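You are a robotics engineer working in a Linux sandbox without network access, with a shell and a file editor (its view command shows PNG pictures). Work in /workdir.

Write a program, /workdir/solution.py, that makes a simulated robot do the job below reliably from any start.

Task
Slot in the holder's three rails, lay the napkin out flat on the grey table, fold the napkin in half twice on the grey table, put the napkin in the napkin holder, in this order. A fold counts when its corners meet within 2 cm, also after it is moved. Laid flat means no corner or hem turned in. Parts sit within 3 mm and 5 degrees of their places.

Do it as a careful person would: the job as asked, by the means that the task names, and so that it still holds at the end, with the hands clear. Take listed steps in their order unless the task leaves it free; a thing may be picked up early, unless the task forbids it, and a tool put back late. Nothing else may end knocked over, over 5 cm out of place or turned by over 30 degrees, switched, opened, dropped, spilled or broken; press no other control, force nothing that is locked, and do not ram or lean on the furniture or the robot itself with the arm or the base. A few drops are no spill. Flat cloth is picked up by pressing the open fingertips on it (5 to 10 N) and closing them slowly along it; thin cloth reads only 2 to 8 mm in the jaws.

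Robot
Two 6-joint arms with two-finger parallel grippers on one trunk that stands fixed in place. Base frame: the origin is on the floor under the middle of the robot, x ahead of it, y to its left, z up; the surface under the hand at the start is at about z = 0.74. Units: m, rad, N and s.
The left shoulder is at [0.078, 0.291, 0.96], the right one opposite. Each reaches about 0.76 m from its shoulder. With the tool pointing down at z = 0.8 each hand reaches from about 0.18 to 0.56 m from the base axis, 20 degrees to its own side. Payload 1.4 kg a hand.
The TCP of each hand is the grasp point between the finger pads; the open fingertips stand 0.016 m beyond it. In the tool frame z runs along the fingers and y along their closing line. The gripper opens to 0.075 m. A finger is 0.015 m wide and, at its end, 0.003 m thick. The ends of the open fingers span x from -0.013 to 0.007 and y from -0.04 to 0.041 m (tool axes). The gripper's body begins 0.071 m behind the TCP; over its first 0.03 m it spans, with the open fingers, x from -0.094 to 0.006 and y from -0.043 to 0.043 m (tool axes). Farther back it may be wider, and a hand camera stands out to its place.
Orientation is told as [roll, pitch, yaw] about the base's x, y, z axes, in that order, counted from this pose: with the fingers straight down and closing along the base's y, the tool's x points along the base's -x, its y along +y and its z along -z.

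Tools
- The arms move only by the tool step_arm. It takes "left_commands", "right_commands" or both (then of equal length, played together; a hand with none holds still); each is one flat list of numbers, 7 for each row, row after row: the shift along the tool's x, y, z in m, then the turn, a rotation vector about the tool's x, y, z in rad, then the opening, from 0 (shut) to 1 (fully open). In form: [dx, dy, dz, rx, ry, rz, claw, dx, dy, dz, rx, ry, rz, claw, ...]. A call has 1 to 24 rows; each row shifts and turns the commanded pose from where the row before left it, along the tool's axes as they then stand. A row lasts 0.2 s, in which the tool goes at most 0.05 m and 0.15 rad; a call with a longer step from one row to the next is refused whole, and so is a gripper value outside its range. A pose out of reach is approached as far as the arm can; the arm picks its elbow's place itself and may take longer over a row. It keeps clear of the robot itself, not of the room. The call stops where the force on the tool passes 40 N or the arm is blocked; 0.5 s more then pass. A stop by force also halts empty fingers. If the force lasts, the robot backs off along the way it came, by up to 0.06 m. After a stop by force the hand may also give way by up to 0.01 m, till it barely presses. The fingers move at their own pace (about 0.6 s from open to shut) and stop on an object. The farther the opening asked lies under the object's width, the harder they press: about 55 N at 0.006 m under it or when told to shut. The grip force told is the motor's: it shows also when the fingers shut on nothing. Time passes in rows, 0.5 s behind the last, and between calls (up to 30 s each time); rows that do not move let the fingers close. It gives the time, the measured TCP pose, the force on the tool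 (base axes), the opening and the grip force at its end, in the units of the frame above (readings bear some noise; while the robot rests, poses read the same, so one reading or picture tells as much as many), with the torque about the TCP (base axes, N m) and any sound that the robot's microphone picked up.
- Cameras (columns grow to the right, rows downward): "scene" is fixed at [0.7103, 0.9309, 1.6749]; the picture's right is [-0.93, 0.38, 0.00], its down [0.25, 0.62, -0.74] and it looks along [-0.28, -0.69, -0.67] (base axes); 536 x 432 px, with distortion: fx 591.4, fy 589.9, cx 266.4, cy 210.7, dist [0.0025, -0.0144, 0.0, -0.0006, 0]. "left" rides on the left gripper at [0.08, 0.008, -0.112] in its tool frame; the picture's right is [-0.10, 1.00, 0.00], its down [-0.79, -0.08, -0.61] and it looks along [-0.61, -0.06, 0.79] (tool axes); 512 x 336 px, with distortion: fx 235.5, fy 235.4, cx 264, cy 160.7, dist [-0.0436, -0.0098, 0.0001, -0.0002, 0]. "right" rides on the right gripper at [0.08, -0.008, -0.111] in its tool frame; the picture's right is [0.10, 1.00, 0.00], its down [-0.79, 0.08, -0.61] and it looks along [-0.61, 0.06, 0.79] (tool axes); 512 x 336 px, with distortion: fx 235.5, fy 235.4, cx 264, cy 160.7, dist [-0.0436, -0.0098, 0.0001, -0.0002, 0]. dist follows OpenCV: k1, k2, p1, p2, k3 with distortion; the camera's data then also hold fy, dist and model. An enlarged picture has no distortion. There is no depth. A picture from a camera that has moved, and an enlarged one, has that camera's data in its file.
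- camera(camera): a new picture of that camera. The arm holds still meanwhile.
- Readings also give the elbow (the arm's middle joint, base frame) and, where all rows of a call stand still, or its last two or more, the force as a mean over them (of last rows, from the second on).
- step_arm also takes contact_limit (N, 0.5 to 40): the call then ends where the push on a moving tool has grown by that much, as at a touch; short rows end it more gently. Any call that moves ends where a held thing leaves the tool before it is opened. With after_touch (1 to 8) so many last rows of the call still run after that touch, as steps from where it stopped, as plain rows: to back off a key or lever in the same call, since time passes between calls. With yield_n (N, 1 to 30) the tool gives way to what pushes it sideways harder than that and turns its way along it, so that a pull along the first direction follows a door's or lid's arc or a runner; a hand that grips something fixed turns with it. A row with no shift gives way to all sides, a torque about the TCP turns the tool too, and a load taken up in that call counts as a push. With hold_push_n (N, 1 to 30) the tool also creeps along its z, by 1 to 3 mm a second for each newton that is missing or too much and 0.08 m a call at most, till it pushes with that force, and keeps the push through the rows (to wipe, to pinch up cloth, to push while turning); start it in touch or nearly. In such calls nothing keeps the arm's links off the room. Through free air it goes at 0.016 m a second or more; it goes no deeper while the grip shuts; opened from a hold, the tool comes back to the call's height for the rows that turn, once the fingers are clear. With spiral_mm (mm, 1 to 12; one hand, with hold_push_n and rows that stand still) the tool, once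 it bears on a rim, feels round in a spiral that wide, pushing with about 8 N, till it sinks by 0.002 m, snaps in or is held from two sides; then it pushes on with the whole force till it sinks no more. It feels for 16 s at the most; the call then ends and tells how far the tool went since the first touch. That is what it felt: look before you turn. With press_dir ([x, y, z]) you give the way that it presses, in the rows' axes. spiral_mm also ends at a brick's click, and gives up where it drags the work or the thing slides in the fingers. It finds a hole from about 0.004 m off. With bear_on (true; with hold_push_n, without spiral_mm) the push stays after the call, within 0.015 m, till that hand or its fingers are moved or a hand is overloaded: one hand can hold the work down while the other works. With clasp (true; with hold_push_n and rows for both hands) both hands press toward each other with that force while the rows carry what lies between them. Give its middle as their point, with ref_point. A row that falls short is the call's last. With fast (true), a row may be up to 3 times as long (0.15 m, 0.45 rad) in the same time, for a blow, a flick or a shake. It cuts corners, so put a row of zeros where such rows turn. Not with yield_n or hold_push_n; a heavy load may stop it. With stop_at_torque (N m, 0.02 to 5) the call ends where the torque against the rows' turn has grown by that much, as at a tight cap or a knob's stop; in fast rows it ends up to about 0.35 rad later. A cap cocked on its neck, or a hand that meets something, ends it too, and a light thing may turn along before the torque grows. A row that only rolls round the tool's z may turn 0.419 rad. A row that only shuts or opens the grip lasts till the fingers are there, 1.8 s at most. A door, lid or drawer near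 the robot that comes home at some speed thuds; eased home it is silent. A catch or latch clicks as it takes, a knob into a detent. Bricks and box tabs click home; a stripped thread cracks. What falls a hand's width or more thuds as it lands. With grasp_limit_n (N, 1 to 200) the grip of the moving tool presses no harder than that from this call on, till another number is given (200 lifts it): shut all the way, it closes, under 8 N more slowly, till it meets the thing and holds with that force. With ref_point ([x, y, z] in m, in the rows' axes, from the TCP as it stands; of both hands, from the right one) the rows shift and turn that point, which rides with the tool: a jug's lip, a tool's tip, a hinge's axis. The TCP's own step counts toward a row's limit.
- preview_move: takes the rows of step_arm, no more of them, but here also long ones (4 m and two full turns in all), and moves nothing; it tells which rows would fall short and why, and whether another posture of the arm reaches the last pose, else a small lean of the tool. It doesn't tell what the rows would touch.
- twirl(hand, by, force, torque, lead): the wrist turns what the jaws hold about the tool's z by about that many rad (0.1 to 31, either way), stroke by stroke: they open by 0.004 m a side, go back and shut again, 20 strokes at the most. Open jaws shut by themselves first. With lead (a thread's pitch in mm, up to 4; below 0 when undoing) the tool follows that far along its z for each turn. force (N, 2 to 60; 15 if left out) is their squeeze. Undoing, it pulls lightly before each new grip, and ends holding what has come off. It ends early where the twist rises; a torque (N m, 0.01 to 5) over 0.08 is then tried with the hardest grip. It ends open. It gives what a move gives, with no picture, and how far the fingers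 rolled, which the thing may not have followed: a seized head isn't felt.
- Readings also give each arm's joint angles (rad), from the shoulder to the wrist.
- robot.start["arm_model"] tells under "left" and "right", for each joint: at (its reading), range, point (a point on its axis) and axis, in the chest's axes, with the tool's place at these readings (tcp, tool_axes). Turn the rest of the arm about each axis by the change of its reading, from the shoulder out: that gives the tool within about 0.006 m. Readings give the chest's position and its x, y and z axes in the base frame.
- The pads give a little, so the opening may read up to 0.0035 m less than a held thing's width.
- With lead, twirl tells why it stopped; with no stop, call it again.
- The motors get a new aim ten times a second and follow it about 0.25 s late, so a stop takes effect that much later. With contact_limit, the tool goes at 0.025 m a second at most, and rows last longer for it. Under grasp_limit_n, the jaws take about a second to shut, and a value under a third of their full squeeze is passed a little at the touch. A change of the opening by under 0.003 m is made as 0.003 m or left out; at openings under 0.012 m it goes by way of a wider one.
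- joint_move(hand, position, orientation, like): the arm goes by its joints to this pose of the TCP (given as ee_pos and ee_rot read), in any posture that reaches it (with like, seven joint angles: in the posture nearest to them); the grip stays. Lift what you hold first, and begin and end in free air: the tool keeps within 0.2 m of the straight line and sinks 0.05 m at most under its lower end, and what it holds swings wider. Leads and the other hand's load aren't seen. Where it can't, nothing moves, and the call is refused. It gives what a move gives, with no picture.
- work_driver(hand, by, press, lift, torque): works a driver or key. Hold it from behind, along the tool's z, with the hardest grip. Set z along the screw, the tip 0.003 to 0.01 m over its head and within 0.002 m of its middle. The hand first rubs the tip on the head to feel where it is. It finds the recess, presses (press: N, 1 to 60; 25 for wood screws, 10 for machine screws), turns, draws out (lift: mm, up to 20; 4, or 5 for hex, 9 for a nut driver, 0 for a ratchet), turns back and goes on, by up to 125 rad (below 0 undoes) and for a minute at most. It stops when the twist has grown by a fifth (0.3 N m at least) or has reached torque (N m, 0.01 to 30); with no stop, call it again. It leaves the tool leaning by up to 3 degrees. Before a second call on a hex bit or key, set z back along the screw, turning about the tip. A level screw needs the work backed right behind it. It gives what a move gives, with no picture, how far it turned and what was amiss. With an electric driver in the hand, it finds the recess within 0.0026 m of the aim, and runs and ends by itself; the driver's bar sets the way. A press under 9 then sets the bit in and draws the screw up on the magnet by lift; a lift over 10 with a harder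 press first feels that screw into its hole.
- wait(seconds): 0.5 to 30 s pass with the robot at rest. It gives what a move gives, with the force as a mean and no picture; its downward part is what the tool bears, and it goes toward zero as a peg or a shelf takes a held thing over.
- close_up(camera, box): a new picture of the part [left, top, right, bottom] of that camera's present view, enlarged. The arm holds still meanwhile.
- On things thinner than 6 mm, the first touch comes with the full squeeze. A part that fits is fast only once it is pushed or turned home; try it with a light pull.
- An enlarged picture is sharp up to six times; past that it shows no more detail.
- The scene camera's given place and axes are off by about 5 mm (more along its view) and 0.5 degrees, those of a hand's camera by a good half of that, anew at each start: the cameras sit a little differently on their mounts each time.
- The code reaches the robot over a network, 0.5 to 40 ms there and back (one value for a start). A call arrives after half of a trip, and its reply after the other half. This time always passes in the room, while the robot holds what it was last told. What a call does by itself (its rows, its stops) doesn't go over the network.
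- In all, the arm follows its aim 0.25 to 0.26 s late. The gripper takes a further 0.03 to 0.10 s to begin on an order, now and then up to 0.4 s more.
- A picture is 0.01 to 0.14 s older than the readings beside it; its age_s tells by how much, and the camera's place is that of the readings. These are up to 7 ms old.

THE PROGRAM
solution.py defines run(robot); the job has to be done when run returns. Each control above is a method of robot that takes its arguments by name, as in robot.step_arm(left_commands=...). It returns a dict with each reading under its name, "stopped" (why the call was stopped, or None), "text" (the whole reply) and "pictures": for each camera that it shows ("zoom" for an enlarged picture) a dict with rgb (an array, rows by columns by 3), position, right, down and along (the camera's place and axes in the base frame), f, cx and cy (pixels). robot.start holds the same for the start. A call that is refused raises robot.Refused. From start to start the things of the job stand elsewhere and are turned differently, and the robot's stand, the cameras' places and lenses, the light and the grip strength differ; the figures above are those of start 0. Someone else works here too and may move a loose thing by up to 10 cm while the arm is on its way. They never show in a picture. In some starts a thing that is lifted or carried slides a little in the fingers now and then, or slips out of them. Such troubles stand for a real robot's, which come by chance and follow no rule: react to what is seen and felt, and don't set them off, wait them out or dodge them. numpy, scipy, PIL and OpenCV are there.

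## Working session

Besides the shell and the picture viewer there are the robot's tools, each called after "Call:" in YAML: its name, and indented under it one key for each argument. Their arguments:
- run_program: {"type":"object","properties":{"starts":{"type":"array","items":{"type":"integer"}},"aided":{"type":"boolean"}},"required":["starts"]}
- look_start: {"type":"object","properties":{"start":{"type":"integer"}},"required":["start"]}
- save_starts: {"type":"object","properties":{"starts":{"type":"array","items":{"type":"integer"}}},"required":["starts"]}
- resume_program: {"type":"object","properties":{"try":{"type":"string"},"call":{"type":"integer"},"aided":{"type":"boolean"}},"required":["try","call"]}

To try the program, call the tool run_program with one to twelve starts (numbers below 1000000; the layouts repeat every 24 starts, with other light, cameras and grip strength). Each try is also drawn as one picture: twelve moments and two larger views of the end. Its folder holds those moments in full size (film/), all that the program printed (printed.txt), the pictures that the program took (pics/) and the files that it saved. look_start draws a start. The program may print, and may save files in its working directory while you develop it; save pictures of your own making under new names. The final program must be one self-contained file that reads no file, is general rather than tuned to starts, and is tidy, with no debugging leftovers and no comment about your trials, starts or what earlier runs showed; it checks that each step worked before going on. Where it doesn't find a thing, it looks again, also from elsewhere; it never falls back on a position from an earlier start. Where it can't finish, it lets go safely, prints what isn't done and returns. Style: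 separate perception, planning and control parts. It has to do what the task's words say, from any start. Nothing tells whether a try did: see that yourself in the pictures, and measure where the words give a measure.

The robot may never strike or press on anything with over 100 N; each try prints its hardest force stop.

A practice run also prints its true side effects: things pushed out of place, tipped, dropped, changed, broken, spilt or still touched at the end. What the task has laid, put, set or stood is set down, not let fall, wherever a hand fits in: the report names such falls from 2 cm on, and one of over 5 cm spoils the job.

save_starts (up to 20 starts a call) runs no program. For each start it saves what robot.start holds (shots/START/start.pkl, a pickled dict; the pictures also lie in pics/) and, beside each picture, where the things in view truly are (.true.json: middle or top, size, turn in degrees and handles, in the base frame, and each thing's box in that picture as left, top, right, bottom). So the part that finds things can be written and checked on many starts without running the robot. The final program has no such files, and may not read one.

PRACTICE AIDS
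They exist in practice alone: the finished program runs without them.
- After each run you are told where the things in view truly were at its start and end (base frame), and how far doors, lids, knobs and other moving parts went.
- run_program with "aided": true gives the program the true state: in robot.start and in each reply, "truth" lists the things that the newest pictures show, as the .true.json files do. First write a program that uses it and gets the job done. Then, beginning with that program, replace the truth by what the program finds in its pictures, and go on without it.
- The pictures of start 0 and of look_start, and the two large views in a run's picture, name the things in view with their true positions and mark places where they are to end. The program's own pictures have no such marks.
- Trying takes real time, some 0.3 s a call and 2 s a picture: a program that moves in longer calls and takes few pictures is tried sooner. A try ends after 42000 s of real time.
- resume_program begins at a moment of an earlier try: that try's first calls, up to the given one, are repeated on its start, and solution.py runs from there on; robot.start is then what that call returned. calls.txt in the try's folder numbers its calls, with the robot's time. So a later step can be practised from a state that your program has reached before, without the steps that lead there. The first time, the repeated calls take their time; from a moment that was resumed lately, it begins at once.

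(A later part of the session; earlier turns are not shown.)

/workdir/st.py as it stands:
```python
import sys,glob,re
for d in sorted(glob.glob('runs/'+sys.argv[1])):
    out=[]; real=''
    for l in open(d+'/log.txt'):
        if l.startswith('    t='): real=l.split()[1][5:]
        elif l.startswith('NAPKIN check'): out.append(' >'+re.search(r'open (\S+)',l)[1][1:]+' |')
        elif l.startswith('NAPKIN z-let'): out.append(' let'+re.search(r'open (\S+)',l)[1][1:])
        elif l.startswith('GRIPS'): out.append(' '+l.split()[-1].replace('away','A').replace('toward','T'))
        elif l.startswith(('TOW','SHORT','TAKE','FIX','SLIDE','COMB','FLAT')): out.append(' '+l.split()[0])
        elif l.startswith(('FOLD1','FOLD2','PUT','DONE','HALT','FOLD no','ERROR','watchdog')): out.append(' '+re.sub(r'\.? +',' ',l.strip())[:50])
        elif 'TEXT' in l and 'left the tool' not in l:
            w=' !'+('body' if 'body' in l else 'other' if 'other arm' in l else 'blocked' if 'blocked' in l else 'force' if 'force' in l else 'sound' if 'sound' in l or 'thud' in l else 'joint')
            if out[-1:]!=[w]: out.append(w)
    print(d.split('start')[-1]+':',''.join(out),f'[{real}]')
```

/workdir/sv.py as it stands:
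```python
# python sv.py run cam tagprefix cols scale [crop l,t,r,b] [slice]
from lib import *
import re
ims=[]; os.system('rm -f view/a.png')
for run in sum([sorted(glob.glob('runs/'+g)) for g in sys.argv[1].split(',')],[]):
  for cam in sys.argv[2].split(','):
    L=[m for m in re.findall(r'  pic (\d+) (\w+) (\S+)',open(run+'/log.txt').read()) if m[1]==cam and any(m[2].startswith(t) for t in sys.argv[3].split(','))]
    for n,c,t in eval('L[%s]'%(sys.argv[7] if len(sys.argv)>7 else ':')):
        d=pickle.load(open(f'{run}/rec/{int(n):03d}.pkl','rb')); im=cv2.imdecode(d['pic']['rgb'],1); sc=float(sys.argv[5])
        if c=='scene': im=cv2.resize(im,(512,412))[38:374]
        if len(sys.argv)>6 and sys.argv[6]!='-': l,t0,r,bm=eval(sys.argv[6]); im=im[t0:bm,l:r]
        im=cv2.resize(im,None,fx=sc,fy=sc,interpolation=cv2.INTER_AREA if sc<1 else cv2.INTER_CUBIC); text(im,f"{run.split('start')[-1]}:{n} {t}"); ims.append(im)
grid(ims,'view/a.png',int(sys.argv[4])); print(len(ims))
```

Call:
run_program:
  starts: [120,126,127,130,133,135,136,137,140,143]
  aided: true

```text
start 120: the program ran to its end; ended at 582 s after 396 calls; force stops 0; side effects: none; picture: runs/104_start120/film.png
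truly, at the start (base frame, m): rhinestone rail middle [0.286, 0.281, 0.752], turned -99.0 degrees; rhinestone rail middle [0.338, 0.252, 0.752], turned 87.0 degrees; rhinestone rail middle [0.372, 0.257, 0.752], turned -89.0 degrees; napkin middle [0.458, -0.136, 0.755], its own corners [[0.472, -0.083, 0.741], [0.554, -0.101, 0.756], [0.523, -0.224, 0.741], [0.333, -0.131, 0.741]], 37% lying open; grey table top [0.595, -0.02, 0.74], turned -90.0 degrees; napkin holder top [0.54, 0.255, 0.748], turned -90.0 degrees; napkin holder middle [0.54, 0.255, 0.766], turned -90.0 degrees; little drawer middle [0.344, 0.505, 0.755], turned -90.0 degrees; little drawer middle [0.499, 0.465, 0.755], turned -90.0 degrees; little drawer middle [0.344, 0.63, 0.755], turned -90.0 degrees
truly, at the end (base frame, m): rhinestone rail middle [0.54, 0.141, 0.76], turned -180.0 degrees; rhinestone rail middle [0.538, 0.371, 0.76], turned -180.0 degrees; rhinestone rail middle [0.654, 0.257, 0.76], turned -90.0 degrees; napkin middle [0.533, 0.242, 0.753], its own corners [[0.45, 0.176, 0.751], [0.453, 0.177, 0.754], [0.45, 0.152, 0.749], [0.457, 0.168, 0.75]], 26% lying open; grey table top [0.595, -0.02, 0.74], turned -90.0 degrees; napkin holder top [0.539, 0.256, 0.748], turned -90.0 degrees; little drawer middle [0.344, 0.505, 0.755], turned -90.0 degrees; red tape gun middle [0.449, -0.526, 0.769], turned 10.0 degrees; little drawer middle [0.344, 0.63, 0.755], turned -90.0 degrees; little drawer middle [0.499, 0.465, 0.755], turned -90.0 degrees; chest top middle [0.505, 0.608, 0.755], turned -90.0 degrees; napkin holder middle [0.539, 0.256, 0.766], turned -90.0 degrees; brown carton left bottom flap middle [0.358, -0.715, 0.748], turned to 0.0 degrees (shut 90.0, open 0.0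); brown carton front bottom flap middle [0.354, -0.74, 0.742], turned to 0.0 degrees (shut 90.0, open 0.0); brown carton left wall middle [0.445, -0.715, 0.748], turned to 2.0 degrees (shut 90.0, open 0.0); brown carton middle [0.445, -0.74, 0.742], turned -90.0 degrees
truly, parts that move: brown carton left bottom flap turns from 90 (shut) to 0 (open) degrees: 0 at the start, 0 to 0 on the way, 0 at the end; brown carton left wall turns from 90 (shut) to 0 (open) degrees: 2 at the start, 2 to 2 on the way, 2 at the end; brown carton left top flap turns from 90 (shut) to 0 (open) degrees: 0 at the start, 0 to 0 on the way, 0 at the end; brown carton front bottom flap turns from 90 (shut) to 0 (open) degrees: 0 at the start, 0 to 0 on the way, 0 at the end
Done: the rails are slotted in and the folded napkin lies in the holder.

start 126: the program ran to its end; ended at 2134 s after 1417 calls; force stops 0; side effects: napkin is still touched; picture: runs/104_start126/film.png
truly, at the start (base frame, m): rhinestone rail middle [0.229, 0.191, 0.752], turned 97.0 degrees; rhinestone rail middle [0.286, 0.133, 0.752], turned -93.0 degrees; rhinestone rail middle [0.339, 0.021, 0.752], turned -90.0 degrees; napkin middle [0.435, -0.24, 0.757], its own corners [[0.47, -0.215, 0.741], [0.519, -0.275, 0.741], [0.443, -0.365, 0.741], [0.34, -0.149, 0.742]], 32% lying open; grey table top [0.545, -0.17, 0.74], turned -90.0 degrees; napkin holder top [0.49, 0.105, 0.748], turned -90.0 degrees; napkin holder middle [0.49, 0.105, 0.766], turned -90.0 degrees; little drawer middle [0.294, 0.355, 0.755], turned -90.0 degrees; little drawer middle [0.449, 0.315, 0.755], turned -90.0 degrees
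truly, at the end (base frame, m): rhinestone rail middle [0.489, -0.007, 0.76], turned 180.0 degrees; rhinestone rail middle [0.489, 0.223, 0.76], turned 0.0 degrees; rhinestone rail middle [0.604, 0.108, 0.76], turned -90.0 degrees; napkin middle [0.385, -0.238, 0.742], its own corners [[0.226, -0.412, 0.741], [0.551, -0.39, 0.756], [0.546, -0.068, 0.745], [0.215, -0.078, 0.741]], 98% lying open; grey table top [0.545, -0.17, 0.74], turned -90.0 degrees; napkin holder top [0.49, 0.107, 0.748], turned -90.0 degrees; napkin holder middle [0.49, 0.107, 0.766], turned -90.0 degrees; red tape gun middle [0.399, -0.676, 0.769], turned 10.0 degrees; little drawer middle [0.449, 0.315, 0.755], turned -90.0 degrees; little drawer middle [0.294, 0.355, 0.755], turned -90.0 degrees

start 127: the program ran to its end; ended at 2292 s after 1424 calls; force stops 0; side effects: napkin is still touched; picture: runs/104_start127/film.png
truly, at the start (base frame, m): rhinestone rail middle [0.203, 0.166, 0.752], turned -91.0 degrees; rhinestone rail middle [0.236, 0.188, 0.752], turned -92.0 degrees; rhinestone rail middle [0.274, 0.16, 0.752], turned -93.0 degrees; napkin middle [0.356, -0.144, 0.757], its own corners [[0.411, -0.12, 0.741], [0.461, -0.184, 0.754], [0.333, -0.252, 0.746], [0.279, -0.039, 0.741]], 34% lying open; grey table top [0.495, -0.07, 0.74], turned -90.0 degrees; napkin holder top [0.44, 0.205, 0.748], turned -90.0 degrees; napkin holder middle [0.44, 0.205, 0.766], turned -90.0 degrees; little drawer middle [0.399, 0.415, 0.755], turned -90.0 degrees; little drawer middle [0.244, 0.455, 0.755], turned -90.0 degrees; chest top middle [0.405, 0.558, 0.755], turned -90.0 degrees; little drawer middle [0.244, 0.58, 0.755], turned -90.0 degrees
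truly, at the end (base frame, m): rhinestone rail middle [0.439, 0.091, 0.76], turned 0.0 degrees; rhinestone rail middle [0.438, 0.321, 0.76], turned 0.0 degrees; rhinestone rail middle [0.554, 0.205, 0.76], turned -90.0 degrees; napkin middle [0.426, -0.103, 0.742], its own corners [[0.578, 0.07, 0.741], [0.575, -0.24, 0.741], [0.27, -0.279, 0.741], [0.279, 0.038, 0.754]], 97% lying open; grey table top [0.495, -0.07, 0.74], turned -90.0 degrees; napkin holder top [0.439, 0.206, 0.748], turned -90.0 degrees; napkin holder middle [0.439, 0.206, 0.766], turned -90.0 degrees; red tape gun middle [0.349, -0.576, 0.769], turned 10.0 degrees; little drawer middle [0.399, 0.415, 0.755], turned -90.0 degrees; little drawer middle [0.244, 0.455, 0.755], turned -90.0 degrees
truly, parts that move: brown carton left bottom flap turns from 90 (shut) to 0 (open) degrees: 0 at the start, 0 to 0 on the way, 0 at the end; brown carton left wall turns from 90 (shut) to 0 (open) degrees: 2 at the start, 2 to 2 on the way, 2 at the end; brown carton left top flap turns from 90 (shut) to 0 (open) degrees: 0 at the start, 0 to 0 on the way, 0 at the end; brown carton front bottom flap turns from 90 (shut) to 0 (open) degrees: 0 at the start, 0 to 0 on the way, 0 at the end

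start 130: the program ran to its end; ended at 2080 s after 1285 calls; force stops 0; side effects: none; picture: runs/104_start130/film.png
truly, at the start (base frame, m): rhinestone rail middle [0.191, 0.121, 0.752], turned -86.0 degrees; rhinestone rail middle [0.231, 0.157, 0.752], turned -89.0 degrees; rhinestone rail middle [0.271, 0.047, 0.752], turned -91.0 degrees; napkin middle [0.432, -0.236, 0.757], its own corners [[0.458, -0.188, 0.741], [0.526, -0.21, 0.751], [0.45, -0.307, 0.751], [0.31, -0.251, 0.741]], 33% lying open; grey table top [0.495, -0.12, 0.74], turned -90.0 degrees; napkin holder top [0.44, 0.155, 0.748], turned -90.0 degrees; napkin holder middle [0.44, 0.155, 0.766], turned -90.0 degrees; little drawer middle [0.399, 0.365, 0.755], turned -90.0 degrees; little drawer middle [0.244, 0.405, 0.755], turned -90.0 degrees; red tape gun middle [0.349, -0.626, 0.769], turned 10.0 degrees
truly, at the end (base frame, m): rhinestone rail middle [0.439, 0.041, 0.76], turned 0.0 degrees; rhinestone rail middle [0.437, 0.271, 0.76], turned 0.0 degrees; rhinestone rail middle [0.553, 0.156, 0.76], turned -90.0 degrees; napkin middle [0.418, -0.173, 0.742], its own corners [[0.586, -0.013, 0.741], [0.257, -0.004, 0.741], [0.248, -0.335, 0.745], [0.556, -0.321, 0.757]], 98% lying open; grey table top [0.495, -0.12, 0.74], turned -90.0 degrees; napkin holder top [0.439, 0.156, 0.748], turned -90.0 degrees; napkin holder middle [0.439, 0.156, 0.766], turned -90.0 degrees; red tape gun middle [0.349, -0.626, 0.769], turned 10.0 degrees
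truly, parts that move: brown carton left bottom flap turns from 90 (shut) to 0 (open) degrees: 0 at the start, 0 to 0 on the way, 0 at the end

start 133: the program ran to its end; ended at 2017 s after 1339 calls; force stops 0; side effects: napkin is still touched; picture: runs/104_start133/film.png
truly, at the start (base frame, m): rhinestone rail middle [0.24, 0.177, 0.752], turned -90.0 degrees; rhinestone rail middle [0.28, 0.152, 0.752], turned -97.0 degrees; rhinestone rail middle [0.328, 0.134, 0.752], turned -90.0 degrees; napkin middle [0.487, -0.246, 0.756], its own corners [[0.535, -0.216, 0.741], [0.566, -0.258, 0.759], [0.491, -0.382, 0.741], [0.373, -0.174, 0.741]], 33% lying open; grey table top [0.545, -0.12, 0.74], turned -90.0 degrees; napkin holder top [0.49, 0.155, 0.748], turned -90.0 degrees; napkin holder middle [0.49, 0.155, 0.766], turned -90.0 degrees; little drawer middle [0.294, 0.405, 0.755], turned -90.0 degrees; little drawer middle [0.449, 0.365, 0.755], turned -90.0 degrees
truly, at the end (base frame, m): rhinestone rail middle [0.419, 0.026, 0.76], turned -14.0 degrees; rhinestone rail middle [0.476, 0.249, 0.76], turned -14.0 degrees; rhinestone rail middle [0.559, 0.11, 0.76], turned -104.0 degrees; napkin middle [0.393, -0.185, 0.743], its own corners [[0.523, -0.013, 0.741], [0.556, -0.33, 0.749], [0.287, -0.364, 0.74], [0.261, -0.026, 0.74]], 84% lying open; grey table top [0.545, -0.12, 0.74], turned -90.0 degrees; napkin holder top [0.448, 0.137, 0.748], turned -104.0 degrees; napkin holder middle [0.448, 0.137, 0.766], turned -104.0 degrees; red tape gun middle [0.399, -0.626, 0.769], turned 10.0 degrees; little drawer middle [0.449, 0.365, 0.755], turned -90.0 degrees; little drawer middle [0.294, 0.405, 0.755], turned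 -90.0 degrees
truly, parts that move: brown carton left bottom flap turns from 90 (shut) to 0 (open) degrees: 0 at the start, 0 to 0 on the way, 0 at the end; brown carton left wall turns from 90 (shut) to 0 (open) degrees: 2 at the start, 2 to 2 on the way, 2 at the end; brown carton left top flap turns from 90 (shut) to 0 (open) degrees: 0 at the start, 0 to 0 on the way, 0 at the end

start 135: the program ran to its end; ended at 2140 s after 1441 calls; force stops 0; side effects: napkin is still touched; picture: runs/104_start135/film.png
truly, at the start (base frame, m): rhinestone rail middle [0.294, 0.213, 0.752], turned 87.0 degrees; rhinestone rail middle [0.337, 0.145, 0.752], turned -87.0 degrees; rhinestone rail middle [0.392, 0.244, 0.752], turned -90.0 degrees; napkin middle [0.465, -0.202, 0.759], its own corners [[0.488, -0.16, 0.741], [0.555, -0.208, 0.741], [0.456, -0.321, 0.741], [0.35, -0.16, 0.741]], 30% lying open; grey table top [0.595, -0.12, 0.74], turned -90.0 degrees; napkin holder top [0.54, 0.155, 0.748], turned -90.0 degrees; napkin holder middle [0.54, 0.155, 0.766], turned -90.0 degrees; little drawer middle [0.344, 0.405, 0.755], turned -90.0 degrees; little drawer middle [0.499, 0.365, 0.755], turned -90.0 degrees
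truly, at the end (base frame, m): rhinestone rail middle [0.535, 0.052, 0.76], turned 178.0 degrees; rhinestone rail middle [0.544, 0.282, 0.76], turned -2.0 degrees; rhinestone rail middle [0.654, 0.162, 0.76], turned -92.0 degrees; napkin middle [0.314, -0.218, 0.744], its own corners [[0.252, -0.425, 0.742], [0.456, -0.248, 0.744], [0.253, 0.005, 0.741], [0.446, -0.189, 0.741]], 48% lying open; grey table top [0.595, -0.12, 0.74], turned -90.0 degrees; napkin holder top [0.54, 0.167, 0.748], turned -92.0 degrees; little drawer middle [0.344, 0.405, 0.755], turned -90.0 degrees; little drawer middle [0.344, 0.53, 0.755], turned -90.0 degrees; little drawer middle [0.499, 0.365, 0.755], turned -90.0 degrees; chest top middle [0.505, 0.508, 0.755], turned -90.0 degrees; chest base middle [0.495, 0.68, 0.812], turned -90.0 degrees; napkin holder middle [0.54, 0.167, 0.766], turned -92.0 degrees; red tape gun middle [0.449, -0.626, 0.769], turned 10.0 degrees; pearl cap middle [0.305, 0.78, 0.753], turned -90.0 degrees; pearl cap middle [0.355, 0.78, 0.753], turned -90.0 degrees; grooved post middle [0.425, 0.805, 0.807], turned -90.0 degrees
truly, parts that move: brown carton left bottom flap turns from 90 (shut) to 0 (open) degrees: 0 at the start, 0 to 0 on the way, 0 at the end

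start 136: the program ran to its end; ended at 689 s after 467 calls; force stops 0; side effects: none; picture: runs/104_start136/film.png
truly, at the start (base frame, m): rhinestone rail middle [0.233, 0.21, 0.752], turned -84.0 degrees; rhinestone rail middle [0.288, 0.223, 0.752], turned -90.0 degrees; rhinestone rail middle [0.325, 0.177, 0.752], turned -93.0 degrees; napkin middle [0.432, -0.159, 0.753], its own corners [[0.449, -0.101, 0.741], [0.521, -0.107, 0.751], [0.525, -0.273, 0.741], [0.31, -0.131, 0.741]], 36% lying open; grey table top [0.545, -0.07, 0.74], turned -90.0 degrees; napkin holder top [0.49, 0.205, 0.748], turned -90.0 degrees; napkin holder middle [0.49, 0.205, 0.766], turned -90.0 degrees; little drawer middle [0.449, 0.415, 0.755], turned -90.0 degrees; little drawer middle [0.294, 0.455, 0.755], turned -90.0 degrees; chest top middle [0.455, 0.558, 0.755], turned -90.0 degrees; little drawer middle [0.294, 0.58, 0.755], turned -90.0 degrees
truly, at the end (base frame, m): rhinestone rail middle [0.488, 0.092, 0.76], turned 0.0 degrees; rhinestone rail middle [0.489, 0.322, 0.76], turned 0.0 degrees; rhinestone rail middle [0.604, 0.207, 0.76], turned -90.0 degrees; napkin middle [0.478, 0.204, 0.753], its own corners [[0.393, 0.139, 0.751], [0.417, 0.111, 0.756], [0.407, 0.131, 0.749], [0.394, 0.135, 0.749]], 25% lying open; grey table top [0.545, -0.07, 0.74], turned -90.0 degrees; napkin holder top [0.489, 0.207, 0.748], turned -90.0 degrees; little drawer middle [0.294, 0.455, 0.755], turned -90.0 degrees; little drawer middle [0.294, 0.58, 0.755], turned -90.0 degrees; little drawer middle [0.449, 0.415, 0.755], turned -90.0 degrees; red tape gun middle [0.399, -0.576, 0.769], turned 10.0 degrees; chest top middle [0.455, 0.558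, 0.755], turned -90.0 degrees; napkin holder middle [0.489, 0.207, 0.766], turned -90.0 degrees; chest base middle [0.445, 0.73, 0.812], turned -90.0 degrees; brown carton left bottom flap middle [0.308, -0.765, 0.748], turned to 0.0 degrees (shut 90.0, open 0.0); brown carton left wall middle [0.395, -0.765, 0.748], turned to 2.0 degrees (shut 90.0, open 0.0); brown carton front bottom flap middle [0.304, -0.79, 0.742], turned to 0.0 degrees (shut 90.0, open 0.0)
truly, parts that move: brown carton left top flap turns from 90 (shut) to 0 (open) degrees: 0 at the start, 0 to 0 on the way, 0 at the end; brown carton left bottom flap turns from 90 (shut) to 0 (open) degrees: 0 at the start, 0 to 0 on the way, 0 at the end; brown carton left wall turns from 90 (shut) to 0 (open) degrees: 2 at the start, 2 to 2 on the way, 2 at the end; brown carton front bottom flap turns from 90 (shut) to 0 (open) degrees: 0 at the start, 0 to 0 on the way, 0 at the end
Done: the rails are slotted in and the folded napkin lies in the holder.

start 137: the program ran to its end; ended at 947 s after 630 calls; force stops 0; side effects: none; picture: runs/104_start137/film.png
truly, at the start (base frame, m): rhinestone rail middle [0.241, 0.255, 0.752], turned -90.0 degrees; rhinestone rail middle [0.327, 0.306, 0.752], turned -88.0 degrees; rhinestone rail middle [0.209, 0.189, 0.752], turned -92.0 degrees; napkin middle [0.368, -0.181, 0.756], its own corners [[0.387, -0.126, 0.741], [0.464, -0.155, 0.742], [0.461, -0.286, 0.741], [0.244, -0.162, 0.741]], 35% lying open; grey table top [0.545, -0.02, 0.74], turned -90.0 degrees; napkin holder top [0.49, 0.255, 0.748], turned -90.0 degrees; napkin holder middle [0.49, 0.255, 0.766], turned -90.0 degrees; little drawer middle [0.449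, 0.465, 0.755], turned -90.0 degrees; little drawer middle [0.294, 0.505, 0.755], turned -90.0 degrees
truly, at the end (base frame, m): rhinestone rail middle [0.488, 0.371, 0.76], turned 0.0 degrees; rhinestone rail middle [0.604, 0.257, 0.76], turned -90.0 degrees; rhinestone rail middle [0.489, 0.141, 0.76], turned 0.0 degrees; napkin middle [0.482, 0.229, 0.752], its own corners [[0.403, 0.163, 0.752], [0.409, 0.157, 0.753], [0.415, 0.145, 0.783], [0.412, 0.147, 0.769]], 27% lying open; grey table top [0.545, -0.02, 0.74], turned -90.0 degrees; napkin holder top [0.49, 0.256, 0.748], turned -90.0 degrees; little drawer middle [0.294, 0.505, 0.755], turned -90.0 degrees; red tape gun middle [0.399, -0.526, 0.769], turned 10.0 degrees; little drawer middle [0.449, 0.465, 0.755], turned -90.0 degrees; little drawer middle [0.294, 0.63, 0.755], turned -90.0 degrees; chest top middle [0.455, 0.608, 0.755], turned -90.0 degrees; napkin holder middle [0.49, 0.256, 0.766], turned -90.0 degrees; brown carton left bottom flap middle [0.308, -0.715, 0.748], turned to 0.0 degrees (shut 90.0, open 0.0); brown carton left wall middle [0.395, -0.715, 0.748], turned to 2.0 degrees (shut 90.0, open 0.0); brown carton front bottom flap middle [0.304, -0.74, 0.742], turned to 0.0 degrees (shut 90.0, open 0.0); brown carton middle [0.395, -0.74, 0.742], turned -90.0 degrees
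truly, parts that move: brown carton left wall turns from 90 (shut) to 0 (open) degrees: 2 at the start, 2 to 2 on the way, 2 at the end; brown carton left top flap turns from 90 (shut) to 0 (open) degrees: 0 at the start, 0 to 0 on the way, 0 at the end; brown carton left bottom flap turns from 90 (shut) to 0 (open) degrees: 0 at the start, 0 to 0 on the way, 0 at the end; brown carton front bottom flap turns from 90 (shut) to 0 (open) degrees: 0 at the start, 0 to 0 on the way, 0 at the end
Done: the rails are slotted in and the folded napkin lies in the holder.

start 140: the program ran to its end; ended at 511 s after 355 calls; force stops 0; side effects: none; picture: runs/104_start140/film.png
truly, at the start (base frame, m): rhinestone rail middle [0.284, 0.218, 0.752], turned -99.0 degrees; rhinestone rail middle [0.335, 0.21, 0.752], turned -90.0 degrees; rhinestone rail middle [0.379, 0.223, 0.752], turned -84.0 degrees; napkin middle [0.494, -0.183, 0.758], its own corners [[0.523, -0.132, 0.741], [0.594, -0.175, 0.741], [0.49, -0.309, 0.741], [0.362, -0.108, 0.741]], 35% lying open; grey table top [0.595, -0.07, 0.74], turned -90.0 degrees; napkin holder top [0.54, 0.205, 0.748], turned -90.0 degrees; napkin holder middle [0.54, 0.205, 0.766], turned -90.0 degrees; little drawer middle [0.344, 0.455, 0.755], turned -90.0 degrees; little drawer middle [0.499, 0.415, 0.755], turned -90.0 degrees; little drawer middle [0.344, 0.58, 0.755], turned -90.0 degrees; chest top middle [0.505, 0.558, 0.755], turned -90.0 degrees
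truly, at the end (base frame, m): rhinestone rail middle [0.539, 0.091, 0.76], turned 0.0 degrees; rhinestone rail middle [0.538, 0.321, 0.76], turned 0.0 degrees; rhinestone rail middle [0.654, 0.206, 0.76], turned -90.0 degrees; napkin middle [0.54, 0.201, 0.752], its own corners [[0.465, 0.136, 0.774], [0.469, 0.105, 0.749], [0.472, 0.105, 0.757], [0.468, 0.141, 0.751]], 26% lying open; grey table top [0.595, -0.07, 0.74], turned -90.0 degrees; napkin holder top [0.54, 0.206, 0.748], turned -90.0 degrees; little drawer middle [0.344, 0.455, 0.755], turned -90.0 degrees; little drawer middle [0.344, 0.58, 0.755], turned -90.0 degrees; red tape gun middle [0.449, -0.576, 0.769], turned 10.0 degrees; little drawer middle [0.499, 0.415, 0.755], turned -90.0 degrees; chest top middle [0.505, 0.558, 0.755], turned -90.0 degrees; napkin holder middle [0.54, 0.206, 0.766], turned -90.0 degrees; brown carton left bottom flap middle [0.358, -0.765, 0.748], turned to 0.0 degrees (shut 90.0, open 0.0); chest base middle [0.495, 0.73, 0.812], turned -90.0 degrees; brown carton left wall middle [0.445, -0.765, 0.748], turned to 2.0 degrees (shut 90.0, open 0.0); brown carton front bottom flap middle [0.354, -0.79, 0.742], turned to 0.0 degrees (shut 90.0, open 0.0)
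truly, parts that move: brown carton left bottom flap turns from 90 (shut) to 0 (open) degrees: 0 at the start, 0 to 0 on the way, 0 at the end; brown carton left wall turns from 90 (shut) to 0 (open) degrees: 2 at the start, 2 to 2 on the way, 2 at the end; brown carton front bottom flap turns from 90 (shut) to 0 (open) degrees: 0 at the start, 0 to 0 on the way, 0 at the end
Done: the rails are slotted in and the folded napkin lies in the holder.

start 143: the program ran to its end; ended at 2007 s after 1223 calls; force stops 0; side effects: napkin is still touched; picture: runs/104_start143/film.png
truly, at the start (base frame, m): rhinestone rail middle [0.249, 0.177, 0.752], turned 86.0 degrees; rhinestone rail middle [0.288, 0.175, 0.752], turned -91.0 degrees; rhinestone rail middle [0.325, 0.145, 0.752], turned -92.0 degrees; napkin middle [0.444, -0.238, 0.757], its own corners [[0.471, -0.167, 0.746], [0.529, -0.221, 0.77], [0.49, -0.312, 0.741], [0.33, -0.221, 0.741]], 31% lying open; grey table top [0.545, -0.12, 0.74], turned -90.0 degrees; napkin holder top [0.49, 0.155, 0.748], turned -90.0 degrees; napkin holder middle [0.49, 0.155, 0.766], turned -90.0 degrees; little drawer middle [0.294, 0.405, 0.755], turned -90.0 degrees; little drawer middle [0.449, 0.365, 0.755], turned -90.0 degrees; little drawer middle [0.294, 0.53, 0.755], turned -90.0 degrees
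truly, at the end (base frame, m): rhinestone rail middle [0.489, 0.041, 0.76], turned -180.0 degrees; rhinestone rail middle [0.487, 0.271, 0.76], turned 0.0 degrees; rhinestone rail middle [0.604, 0.157, 0.76], turned -90.0 degrees; napkin middle [0.235, -0.188, 0.708], its own corners [[0.202, -0.09, 0.552], [0.204, -0.348, 0.677], [0.404, -0.294, 0.741], [0.282, -0.033, 0.743]], 54% lying open; grey table top [0.545, -0.12, 0.74], turned -90.0 degrees; napkin holder top [0.489, 0.156, 0.748], turned -90.0 degrees; napkin holder middle [0.489, 0.156, 0.766], turned -90.0 degrees; red tape gun middle [0.399, -0.626, 0.769], turned 10.0 degrees
truly, parts that move: brown carton left bottom flap turns from 90 (shut) to 0 (open) degrees: 0 at the start, 0 to 0 on the way, 0 at the end; brown carton left wall turns from 90 (shut) to 0 (open) degrees: 2 at the start, 2 to 2 on the way, 2 at the end; brown carton left top flap turns from 90 (shut) to 0 (open) degrees: 0 at the start, 0 to 0 on the way, 0 at the end
```

```bash
cd /workdir && python st.py '104_start*'
```

```text
120:  >.37 | Tf*:a2 >.32 | Tfn*:1- >.53 | Tf*:0- >.64 | COMB >.98 | FLAT FOLD1 True >.27 | FOLD2 True SLIDE >.27 | SLIDE >.27 | >.26 | DONE [946]
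126:  >.32 | T*:32 >.76 | COMB >.99 | Tf*:01 >.82 | COMB >.99 | FLAT FOLD1 True >.26 | FOLD2 True SLIDE >.26 | PUT False >.26 | SLIDE >.25 | Tn*:-1 >.51 | Tfn:1- >.68 | COMB >.98 | FLAT FOLD1 True >.29 | FOLD2 False >.29 | Tfn:2- >.26 | SLIDE >.29 | Tf*:23 >.58 | Tfn*:10 >.75 | COMB >.96 | T*:10 >.88 | COMB >.97 | FLAT FOLD1 True >.26 | FOLD2 False >.26 | Tn:2- >.54 | Tfn:23 !other !body !other >.82 | COMB !body >.98 | T*:23 >.86 | COMB >.98 | T*:23 >.87 | COMB >.0 | FLAT FOLD1 True !body >.32 | FOLD2 False >.32 | Tn*:2- >.36 | Tf*:10 >.32 | SLIDE >.31 | Tfn:30 >.43 | Tfn*:2- >.63 | Tf:30 >.74 | COMB >.98 | FLAT watchdog [3599]
127:  >.34 | T*:3c >.76 | COMB >.98 | FLAT FOLD1 True >.28 | FOLD2 False >.28 | SLIDE >.28 | SLIDE >.28 | Tn*:-2 >.56 | Tfn*:03 >.77 | COMB >.98 | T*:03 >.92 | COMB >.98 | T*:03 >.9 | COMB >.98 | T*:03 >.85 | COMB >.99 | T*:03 >.85 | COMB >.98 | T*:03 >.89 | COMB >.98 | T*:03 >.87 | COMB >.98 | T*:03 >.86 | COMB >.0 | T*:03 >.92 | COMB >.97 | T:0 TOW >.37 | Tfn:02 TAKE >.37 | T:d- >.34 | Tfn:a- >.44 | SLIDE >.44 | SLIDE >.44 | Tfn:3- >.52 | Tfn:a1 >.76 | COMB >.99 | T:01 >.87 | COMB >.98 | T:01 >.89 | COMB >.97 | T:01 >.87 | COMB >.97 | Tf:d2 >.76 | COMB >.98 | T*:32 >.87 | COMB >.98 | T:32 >.85 | COMB >.97 | T:32 watchdog [3600]
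130:  !body >.33 | SLIDE >.37 | T:-3 >.33 | Tfn:b- >.3 | Tf:0- !body TAKE >.3 | Tn:0- TAKE >.3 | T:-- TAKE >.3 | SLIDE >.3 | Tfn:-d >.35 | T:3 TOW >.35 | SLIDE >.35 | SLIDE >.35 | Tf:b- >.31 | Tfn*:d- >.53 | Tf*:01 >.72 | COMB >.98 | T*:01 >.8 | COMB >.98 | T*:01 >.78 | COMB >.98 | T*:01 >.85 | COMB >.99 | T*:01 >.86 | COMB >.98 | T*:01 >.85 | COMB >.99 | T*:01 >.87 | COMB >.99 | T*:01 >.86 | COMB >.98 | T*:01 >.86 | COMB >.98 | T:2 TOW >.33 | SLIDE >.34 | SLIDE >.34 | Tf:0b >.58 | Tf:b2 >.38 | SLIDE >.4 | Tn:-2 >.44 | T:-2 !body >.46 | Tfn:a3 >.5 | Tf*:b2 >.74 | COMB >.96 | T*:12 >.85 | COMB >.96 | T*:12 >.85 | COMB >.97 | T*:12 >.86 | COMB watchdog [3597]
133:  >.33 | SLIDE >.37 | T*:32 >.94 | COMB >.0 | FLAT FOLD1 True >.26 | FOLD2 False >.26 | Tn*:0- >.22 | Tf:-- >.2 | SLIDE >.26 | Tn:0- >.37 | Tn:2- >.41 | Tn:2- >.43 | T:2- >.31 | Tfn:1d >.23 | SLIDE >.24 | Tf:20 >.25 | Tn:2d >.27 | T:cd TAKE >.27 | Tn:1 TOW >.27 | Tn:3b >.44 | Tfn:30 >.36 | Tf*:10 TAKE >.36 | Tn*:-0 TAKE >.36 | Tf*:10 TAKE >.36 | Tn*:-0 !body TAKE >.37 | Tf:d0 TAKE >.37 | Tn:c TOW >.18 | SLIDE >.18 | Tn:0- >.26 | Tfn:13 >.28 | SLIDE >.33 | Tfn:10 >.54 | Tfn:c3 >.75 | COMB >.98 | FLAT FOLD1 True >.25 | FOLD2 True SLIDE >.25 | SLIDE >.26 | SLIDE >.25 | SLIDE >.25 | PUT False >.25 | SLIDE >.26 | Tfn:-- >.7 | SLIDE >.68 | >.79 | SLIDE >.76 | Tf*:32 >.8 | COMB >.96 | T*:32 >.85 | COMB >.96 | T*:32 >.86 | COMB >.97 | T*:32 watchdog [3581]
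135:  >.3 | T*:32 >.88 | COMB >.98 | FLAT FOLD1 True >.29 | FOLD2 False >.29 | Tfn:-d >.33 | Tfn:1- >.47 | Tn:1- >.44 | T:1- TAKE >.44 | Tfn:-2 >.65 | COMB >.96 | FLAT FOLD1 True !body >.32 | FOLD2 False >.32 | SLIDE >.32 | Tfn:-- >.34 | Tf:d- >.4 | SLIDE >.4 | Tfn:d1 >.32 | Tf*:0b >.5 | Tfn*:3- >.55 | Tfn*:0b >.54 | Tf:3- >.51 | Tfn:01 >.58 | SLIDE >.56 | Tf*:a3 >.66 | COMB >.85 | Tf*:12 >.67 | COMB >.87 | T*:12 >.75 | COMB >.85 | T*:b2 >.75 | COMB >.86 | T*:b2 >.75 | COMB >.86 | SLIDE >.83 | Tf*:ba >.61 | COMB >.99 | FLAT FOLD1 True !body >.3 | FOLD2 False >.3 | Tn*:20 >.48 | SLIDE watchdog [3596]
136:  >.36 | T*:32 >.55 | Tf*:a1 >.71 | COMB >.99 | Tf*:32 >.74 | COMB >.99 | FLAT FOLD1 True >.27 | FOLD2 True SLIDE >.27 | SLIDE >.27 | SLIDE >.27 | >.25 | DONE [1045]
137:  >.35 | T*:32 !other >.65 | COMB >.0 | FLAT FOLD1 True >.29 | FOLD2 False >.29 | SLIDE >.29 | SLIDE >.29 | Tn*:d2 >.53 | Tfn*:03 >.68 | COMB >.9 | Tf*:12 >.89 | COMB >.99 | FLAT FOLD1 True >.26 | FOLD2 True SLIDE >.26 | SLIDE >.25 | >.27 | DONE [1498]
140:  >.35 | T*:32 >.82 | COMB >.0 | FLAT FOLD1 True >.26 | FOLD2 True SLIDE >.26 | SLIDE >.25 | >.26 | DONE [771]
143:  >.31 | T:3c TAKE >.31 | Tn:3c TAKE >.31 | T:a- >.57 | Tf*:a1 >.42 | Tfn*:32 >.34 | SLIDE >.38 | SLIDE >.4 | Tf:31 >.44 | Tfn:0- >.54 | T:a- >.42 | Tn:-2 >.33 | T:0 !body TOW >.27 | Tf*:-3 >.36 | Tf*:c0 >.23 | Tn:10 TAKE >.23 | Tf:1- TAKE >.23 | Tn:c0 >.21 | SLIDE >.22 | SLIDE >.22 | T:1 !body TOW >.17 | SLIDE >.26 | Tfn:a1 >.62 | T:-1 >.51 | Tfn*:32 >.75 | COMB >.96 | Tf*:01 >.68 | COMB >.98 | T*:01 >.93 | COMB >.98 | T*:01 >.85 | COMB >.97 | T*:01 >.89 | COMB >.97 | T*:01 >.86 | COMB >.98 | T*:01 >.84 | COMB >.98 | T*:01 >.91 | COMB >.98 | T*:01 >.91 | COMB >.98 | T:1 TOW >.46 | SLIDE >.47 | T:a1 >.74 | COMB watchdog [3598]
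```

```bash
cd /workdir && cp -r parts parts_104
python ly.py '104_start*' | cut -c1-420
```

```text
104_start120 
  pinch L297 R292 | laid F3,1 N0,2 | before F2,0 N-1,1 | ready F2,1 N1,0 | 
    check4 -6,5 -7,2 -4,4 =7 | {168x170 r9} | check4 -7,5 -7,0 -5,3 =8 | {173x166 r8} | check4 -6,5 -4,-1 -4,4 =7 | {172x165 r7} | under -6,4 -5,-1 -4,4 =7 | scooped 0.0023 | z-tow 6,3 -8,0 -5,4 =14 | check4 -7,16 -4,-9 -7,-8 =25 | {164x168 r3}
104_start126 
  pinch L294 R297 | laid F7,0 N8,7 | before F6,-1 N9,10 | ready F6,-2 N2,16 | 
    check4 5,-11 -3,-14 -22,-17 =28 | {155x179 r12} | check4 6,-8 -1,-15 -21,-20 =29 | {145x173 r11} | {273x330 r203} | {308x324 r181} | {285x257 r98} | {251x331 r50} | {333x332 r7} | 
  pinch L298 R284 | laid F-2,-2 N0,9 | before F-3,-2 N0,11 | ready F-3,-2 N-5,11 | 
    check4 -38,61 -13,106 -129,-11 =164 | {174x190 r28} | {248x223 r79} | {329x273 r211} | {325x283 r207} | {242x292 r33} | {270x324 r23} | {330x326 r13} | {295x329 r14} | {333x329 r7} | 
  pinch L295 R285 | laid F-6,-1 N3,11 | before F-5,-1 N3,11 | ready F-6,0 N1,12 | 
    check4 -42,64 -36,58 -86,13 =86 | {172x190 r30} | {237x236 r78} | {315x219 r49} | {280x330 r10} | {331x330 r10} | {300x330 r19} | {333x333 r11} | {300x333 r6} | {333x334 r8} | 
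  pinch L295 R294 | laid F13,-5 N24,4 | before F14,-6 N23,4 | ready F12,-7 N23,-18 | 
    check4 -19,-37 -75,88 8,107 =146 | {176x199 r51} | {234x238 r96} | {267x284 r133} | {329x324 r216} | {274x275 r97} | {246x259 r67} | {259x316 r67} | {261x327 r18} | {330x331 r6}
104_start127 
  pinch L291 R291 | laid F-4,7 N-2,-1 | before F-5,6 N-2,-1 | ready F-4,8 N0,-1 | 
    check4 -37,75 -40,76 -98,23 =100 | {178x180 r31} | {245x222 r97} | {232x257 r104} | {289x240 r120} | {291x298 r68} | {266x330 r25} | {333x331 r42} | {307x332 r20} | {332x334 r41} | {307x332 r34} | {333x333 r39} | {296x325 r21} | {333x331 r39} | {295x332 r14} | {333x331 r40} | {301x331 r24} | {330x333 r38} | {295x332 r13} | {333x334 r38} | {291x332 r12} | {333x334 r40} | {301x331 r33} | {333x333 r38} | {212x292 r9
104_start130 
104_start133 
  pinch L296 R294 | laid F-8,5 N-7,0 | before F-8,5 N-7,0 | ready F-7,5 N-6,1 | 
    check4 -23,90 -25,91 -120,-9 =138 | {166x174 r21} | {314x297 r196} | {330x244 r104} | {330x274 r263} | {330x263 r204} | {228x259 r100} | {245x279 r63} | {261x294 r106} | {329x273 r205} | {330x229 r100} | {330x245 r162} | {330x233 r206} | {330x259 r229} | {330x259 r230} | {329x280 r227} | {280x275 r102} | {252x263 r99} | {252x263 r99} | {252x263 r99} | {252x263 r99} | {252x264 r97} | {252x264 r97} | {330x252 r220}
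  pinch L276 R290 | laid F7,11 N14,-1 | before F8,11 N14,-1 | ready F9,10 N13,0 | 
    check4 -7,1 -2,-9 -21,1 =21 | {159x172 r12} | check4 -7,0 3,-12 -19,-3 =24 | {156x169 r12} | check4 -7,1 3,-12 -20,-2 =25 | {156x167 r10} | check4 -7,2 3,-12 -20,-2 =25 | {156x166 r9} | check4 -7,2 4,-12 -20,-2 =26 | {155x165 r8} | {312x318 r195} | {298x325 r163} | {272x329 r81} | {260x324 r62} | {314x323 r86} | {306x323 r82} | {276x318 r20} | {328x326 r16} | {290x320 r9} | {329x330 r18} | {293x324 r23} | {329x33
104_start135 
  pinch L297 R298 | laid F-4,1 N-2,1 | before F-5,2 N-1,4 | ready F-4,2 N0,-4 | 
    check4 -20,75 -10,93 -98,-39 =158 | {167x180 r20} | {281x236 r95} | {222x241 r71} | {247x297 r112} | {239x311 r118} | {239x311 r119} | {256x309 r46} | {332x325 r7} | 
  pinch L284 R258 | laid F-28,103 N-41,-4 | before F-35,93 N-41,-5 | ready F-33,94 N-39,-3 | 
    check4 -46,97 -53,102 -93,105 =140 | {176x184 r19} | {272x224 r108} | {261x224 r97} | {236x209 r61} | {270x193 r55} | {273x197 r63} | {241x259 r113} | {256x246 r49} | {262x249 r23} | {259x260 r46} | {230x256 r20} | {272x260 r59} | {269x253 r69} | {263x292 r20} | {332x285 r26} | {267x300 r32} | {331x299 r13} | {298x292 r11} | {332x295 r12} | {297x287 r10} | {331x291 r9} | {296x296 r25} | {329x296 r15} | {321x290 r
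  pinch L293 R272 | laid F-18,43 N-21,5 | before F-22,42 N-20,5 | ready F-20,44 N-20,10 | 
    check4 -17,71 -23,158 -123,40 =159 | {158x193 r16} | {327x219 r165} | {223x335 r118}
104_start136 
  pinch L277 R291 | laid F-12,-1 N-20,16 | before F-13,-2 N-21,15 | ready F-13,-1 N-18,15 | 
    check4 -21,6 -2,10 -2,12 =22 | {166x169 r13} | check4 -21,5 -3,10 -2,12 =22 | {166x170 r14} | check4 -22,5 -3,10 -2,11 =22 | {167x170 r15} | check4 -21,5 -2,11 -2,12 =21 | {170x169 r13} | under -22,3 -3,10 -3,12 =22 | scooped 0.0028 | z-tow -20,1 -7,12 -4,12 =20 | check4 9,21 -13,-9 -13,-5 =36 | {167x157 r15}
104_start137 
  pinch L288 R294 | laid F0,4 N-1,-2 | before F-1,4 N0,-1 | ready F-1,3 N0,1 | 
    check4 -43,91 -53,90 -138,45 =145 | {180x176 r29} | {260x284 r131} | {260x284 r132} | {278x290 r152} | {289x286 r125} | {266x294 r20} | {333x299 r22} | {296x333 r4} | {332x330 r4} | 
  pinch L297 R288 | laid F-12,7 N-4,1 | before F-13,7 N-4,1 | ready F-12,8 N-8,22 | 
    check4 -17,9 -3,10 -6,8 =19 | {164x166 r7} | check4 -20,7 -4,7 -7,7 =20 | {165x166 r9} | check4 -19,7 -3,8 -7,7 =19 | {166x166 r7} | under -19,5 -3,7 -7,7 =19 | scooped 0.0016 | z-tow -18,6 -33,7 -26,2 =33 | check4 -3,-2 -11,-19 -5,-12 =21 | {166x165 r4}
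104_start140 
  pinch L297 R295 | laid F-2,1 N-5,2 | before F-3,1 N-5,2 | ready F-2,2 N-3,1 | 
    check4 -11,9 4,-5 -29,3 =33 | {162x175 r16} | check4 -13,6 5,-6 -28,-4 =33 | {160x172 r13} | check4 -12,6 6,-7 -28,-6 =34 | {159x169 r14} | under -11,6 6,-5 -28,-6 =34 | scooped 0.0041 | z-tow -12,5 1,-5 -31,-7 =32 | check4 -3,0 -5,-31 -1,-36 =36 | {164x166 r4}
104_start143 
```

```bash
cd /workdir && python sv.py '104_start*' left s-table-low 5 0.72
```

```text
15
```

View /workdir/view/a.png

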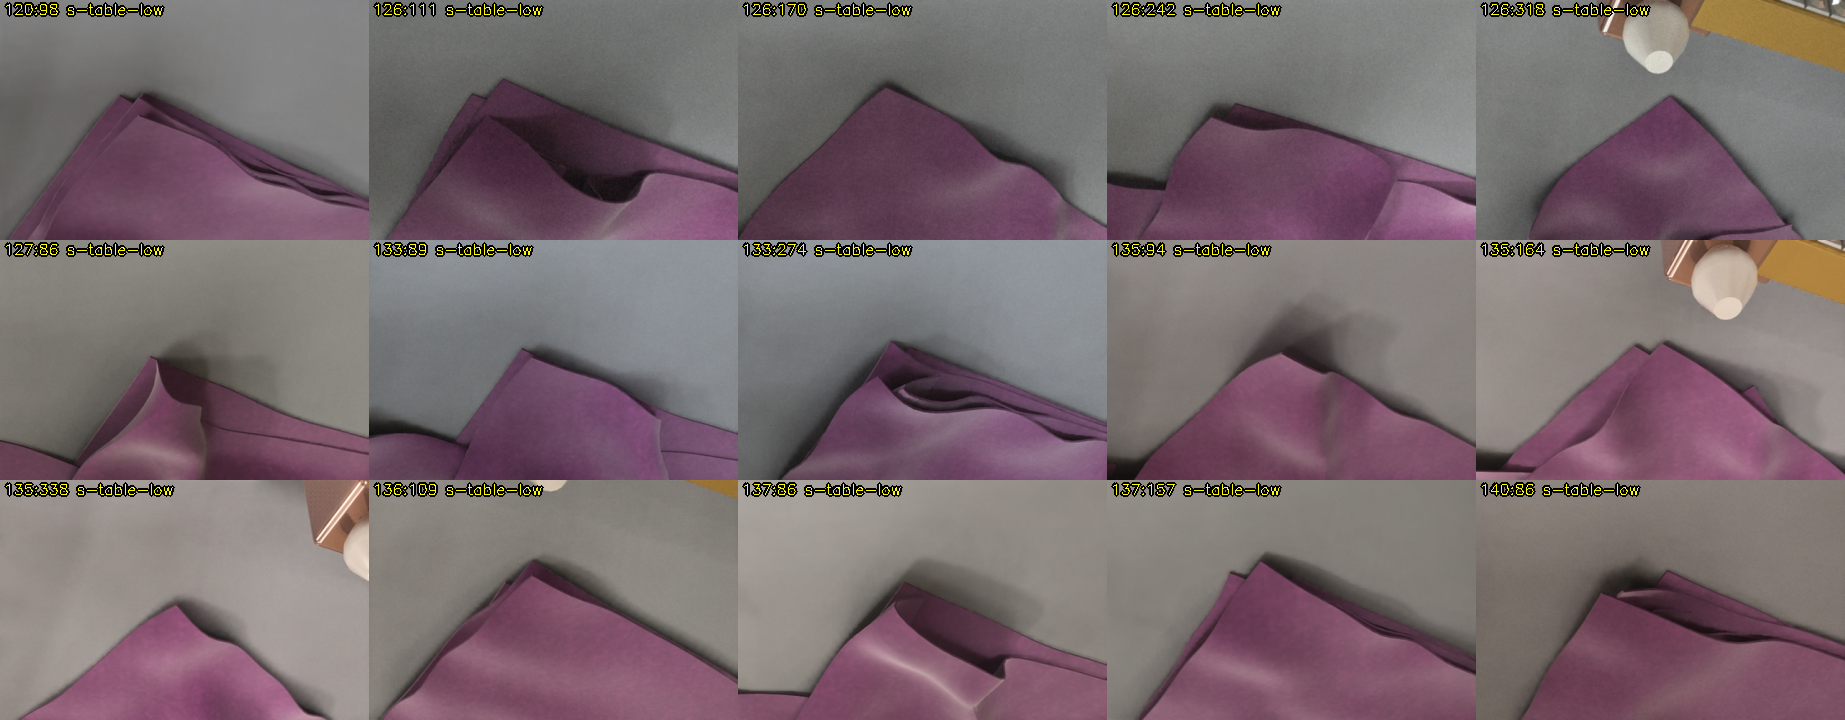

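```bash
cd /workdir && for s in 137 127 135; do grep -E "^HEM|hem across|  lower|  depth|UNREACH" runs/104_start$s/log.txt | head -15 | cut -c1-170; echo; done; python sv.py '104_start137,104_start127,104_start135,104_start120' scene z-aside,z-leg,z-land,z-left 7 0.54 - 0:7
```

```text
HEM before 0.0019 0.0394 [[-19, -11, 9], [315, 7, 3], [316, 3, 1], [-18, -10, 1], [16, -142, 38], [83, -186, 68]]
  depth right [-0.0135  0.0196  0.    ] [0.0478 0.032  0.    ]
HEM ready 0.0729 0.0019 [[-13, -46, 1], [303, 0, 3], [303, -3, 1], [-13, -47, 1], [-22, -59, 59], [49, -103, 91]]
  hem across [-0.007  0.07 ]
HEM at 0.0729 0.0019 [[-13, -11, 15], [300, 2, 3], [301, -2, 1], [-4, -62, 1], [31, -53, 38], [45, -132, 25]]
  depth left [-0.0046 -0.0036  0.    ] [ 0.0249 -0.0414  0.    ]
HEM aside 0.0019 0.0019 [[0, -15, 11], [300, 2, 3], [301, -2, 1], [-4, -62, 1], [15, -48, 15], [45, -131, 25]]
HEM leg0.0 0.0019 0.0019 [[-132, -9, 338], [-89, -14, 36], [-90, -102, 2], [-167, -136, 200], [-111, -43, 334], [-110, -127, 311]]
HEM leg0.08 0.0019 0.0019 [[103, -7, 124], [46, -30, 1], [10, -114, 1], [125, -113, 5], [122, -41, 124], [136, -124, 110]]
  lower {'left': array([ 55., -33.]), 'right': None}
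HEM leg0.045 0.0019 0.0019 [[52, -6, 61], [-9, 2, 1], [-44, -82, 1], [95, -48, 5], [67, -40, 64], [88, -126, 61]]
  lower {'left': array([-0., -1.]), 'right': None}
HEM leg0.0 0.0019 0.0019 [[7, 0, 11], [-10, 8, 1], [-52, -77, 1], [85, -37, 1], [19, -41, 11], [37, -125, 13]]
HEM land 0.0019 0.0019 [[7, 0, 11], [-10, 8, 1], [-52, -78, 1], [85, -37, 1], [19, -41, 13], [42, -125, 14]]
HEM left 0.0416 0.0389 [[0, 7, 2], [-10, 8, 1], [-53, -83, 1], [85, -38, 1], [-10, 29, 90], [39, -211, 91]]

HEM before 0.0018 0.0408 [[-17, -17, 7], [314, 8, 2], [319, 2, 1], [-15, -16, 1], [14, -144, 33], [80, -189, 68]]
  depth right [-0.0227 -0.0154  0.    ] [0.057 0.032 0.   ]
HEM ready 0.0728 0.0018 [[-5, -51, 1], [310, -1, 1], [314, -9, 1], [-5, -50, 1], [-22, -62, 58], [52, -107, 91]]
  hem across [-0.012  0.07 ]
HEM at 0.0728 0.0018 [[-4, -8, 15], [307, 0, 1], [312, -8, 1], [-7, -56, 1], [30, -52, 36], [48, -136, 25]]
  depth left [-0.008   0.0015  0.    ] [ 0.0278 -0.045   0.    ]
HEM aside 0.0018 0.0018 [[11, -3, 13], [307, 0, 1], [312, -8, 1], [-7, -57, 1], [15, -44, 12], [49, -136, 25]]
HEM leg0.0 0.0018 0.0018 [[-127, -7, 335], [-94, -37, 31], [-68, -116, 6], [-123, -143, 179], [-109, -43, 330], [-106, -124, 301]]
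HEM leg0.08 0.0018 0.0018 [[106, -12, 120], [66, -42, 1], [29, -110, 1], [120, -113, 2], [120, -43, 118], [144, -125, 104]]
  lower {'left': array([ 71., -37.]), 'right': None}
HEM leg0.045 0.0018 0.0018 [[62, -7, 63], [-3, -3, 1], [-41, -77, 1], [60, -57, 1], [70, -42, 65], [97, -126, 58]]
  lower {'left': array([-2.,  2.]), 'right': None}
HEM leg0.0 0.0018 0.0018 [[16, -9, 8], [-1, -4, 1], [-40, -78, 1], [59, -59, 1], [22, -42, 12], [48, -127, 11]]
HEM land 0.0018 0.0018 [[15, -12, 8], [-2, -5, 1], [-40, -79, 1], [59, -59, 1], [21, -46, 12], [53, -125, 14]]
HEM left 0.0412 0.039 [[0, -4, 1], [-2, -5, 1], [-40, -80, 1], [58, -57, 1], [-5, 29, 90], [47, -211, 87]]

HEM before 0.0018 0.0409 [[-7, -19, 6], [327, -12, 2], [332, -13, 1], [-6, -23, 1], [19, -143, 34], [81, -187, 67]]
  depth right [-0.0026  0.013   0.    ] [0.0371 0.032  0.    ]
HEM ready 0.0728 0.002 [[-8, -43, 3], [317, -3, 2], [321, -5, 1], [-8, -40, 1], [-25, -45, 60], [50, -90, 93]]
  hem across [-0.012  0.07 ]
HEM at 0.0728 0.002 [[-2, -5, 30], [314, -1, 2], [318, -3, 1], [-4, -55, 1], [31, -54, 38], [43, -118, 26]]
  depth left [-0.0071 -0.0057  0.    ] [ 0.027  -0.0393  0.    ]
HEM aside 0.0018 0.002 [[-5, -12, 33], [314, -1, 2], [318, -3, 1], [-4, -55, 1], [15, -45, 14], [43, -118, 25]]
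HEM leg0.0 0.0018 0.002 [[-115, -10, 360], [-87, -37, 25], [-82, -110, 5], [-117, -173, 208], [-109, -47, 336], [-109, -125, 320]]
HEM leg0.08 0.0018 0.002 [[108, -14, 149], [30, -52, 1], [38, -123, 1], [117, -165, 10], [121, -43, 125], [130, -124, 119]]
  lower {'left': array([ 32., -49.]), 'right': array([ 21., -25.])}
HEM leg0.045 0.0018 0.002 [[49, -14, 92], [-2, -16, 1], [7, -89, 1], [82, -128, 9], [67, -44, 69], [73, -124, 67]]
  lower {'left': array([ -3., -11.]), 'right': None}
HEM leg0.0 0.0018 0.002 [[-7, -13, 32], [-2, -6, 1], [-12, -79, 1], [75, -120, 2], [15, -45, 14], [22, -124, 15]]
HEM land 0.0018 0.002 [[-4, -12, 32], [-2, -6, 1], [-12, -79, 1], [75, -120, 2], [18, -44, 14], [23, -124, 15]]
HEM left 0.0416 0.0414 [[-13, 11, 13], [-3, -7, 1], [-23, -82, 1], [75, -121, 2], [-9, 28, 96], [23, -210, 89]]

28
```

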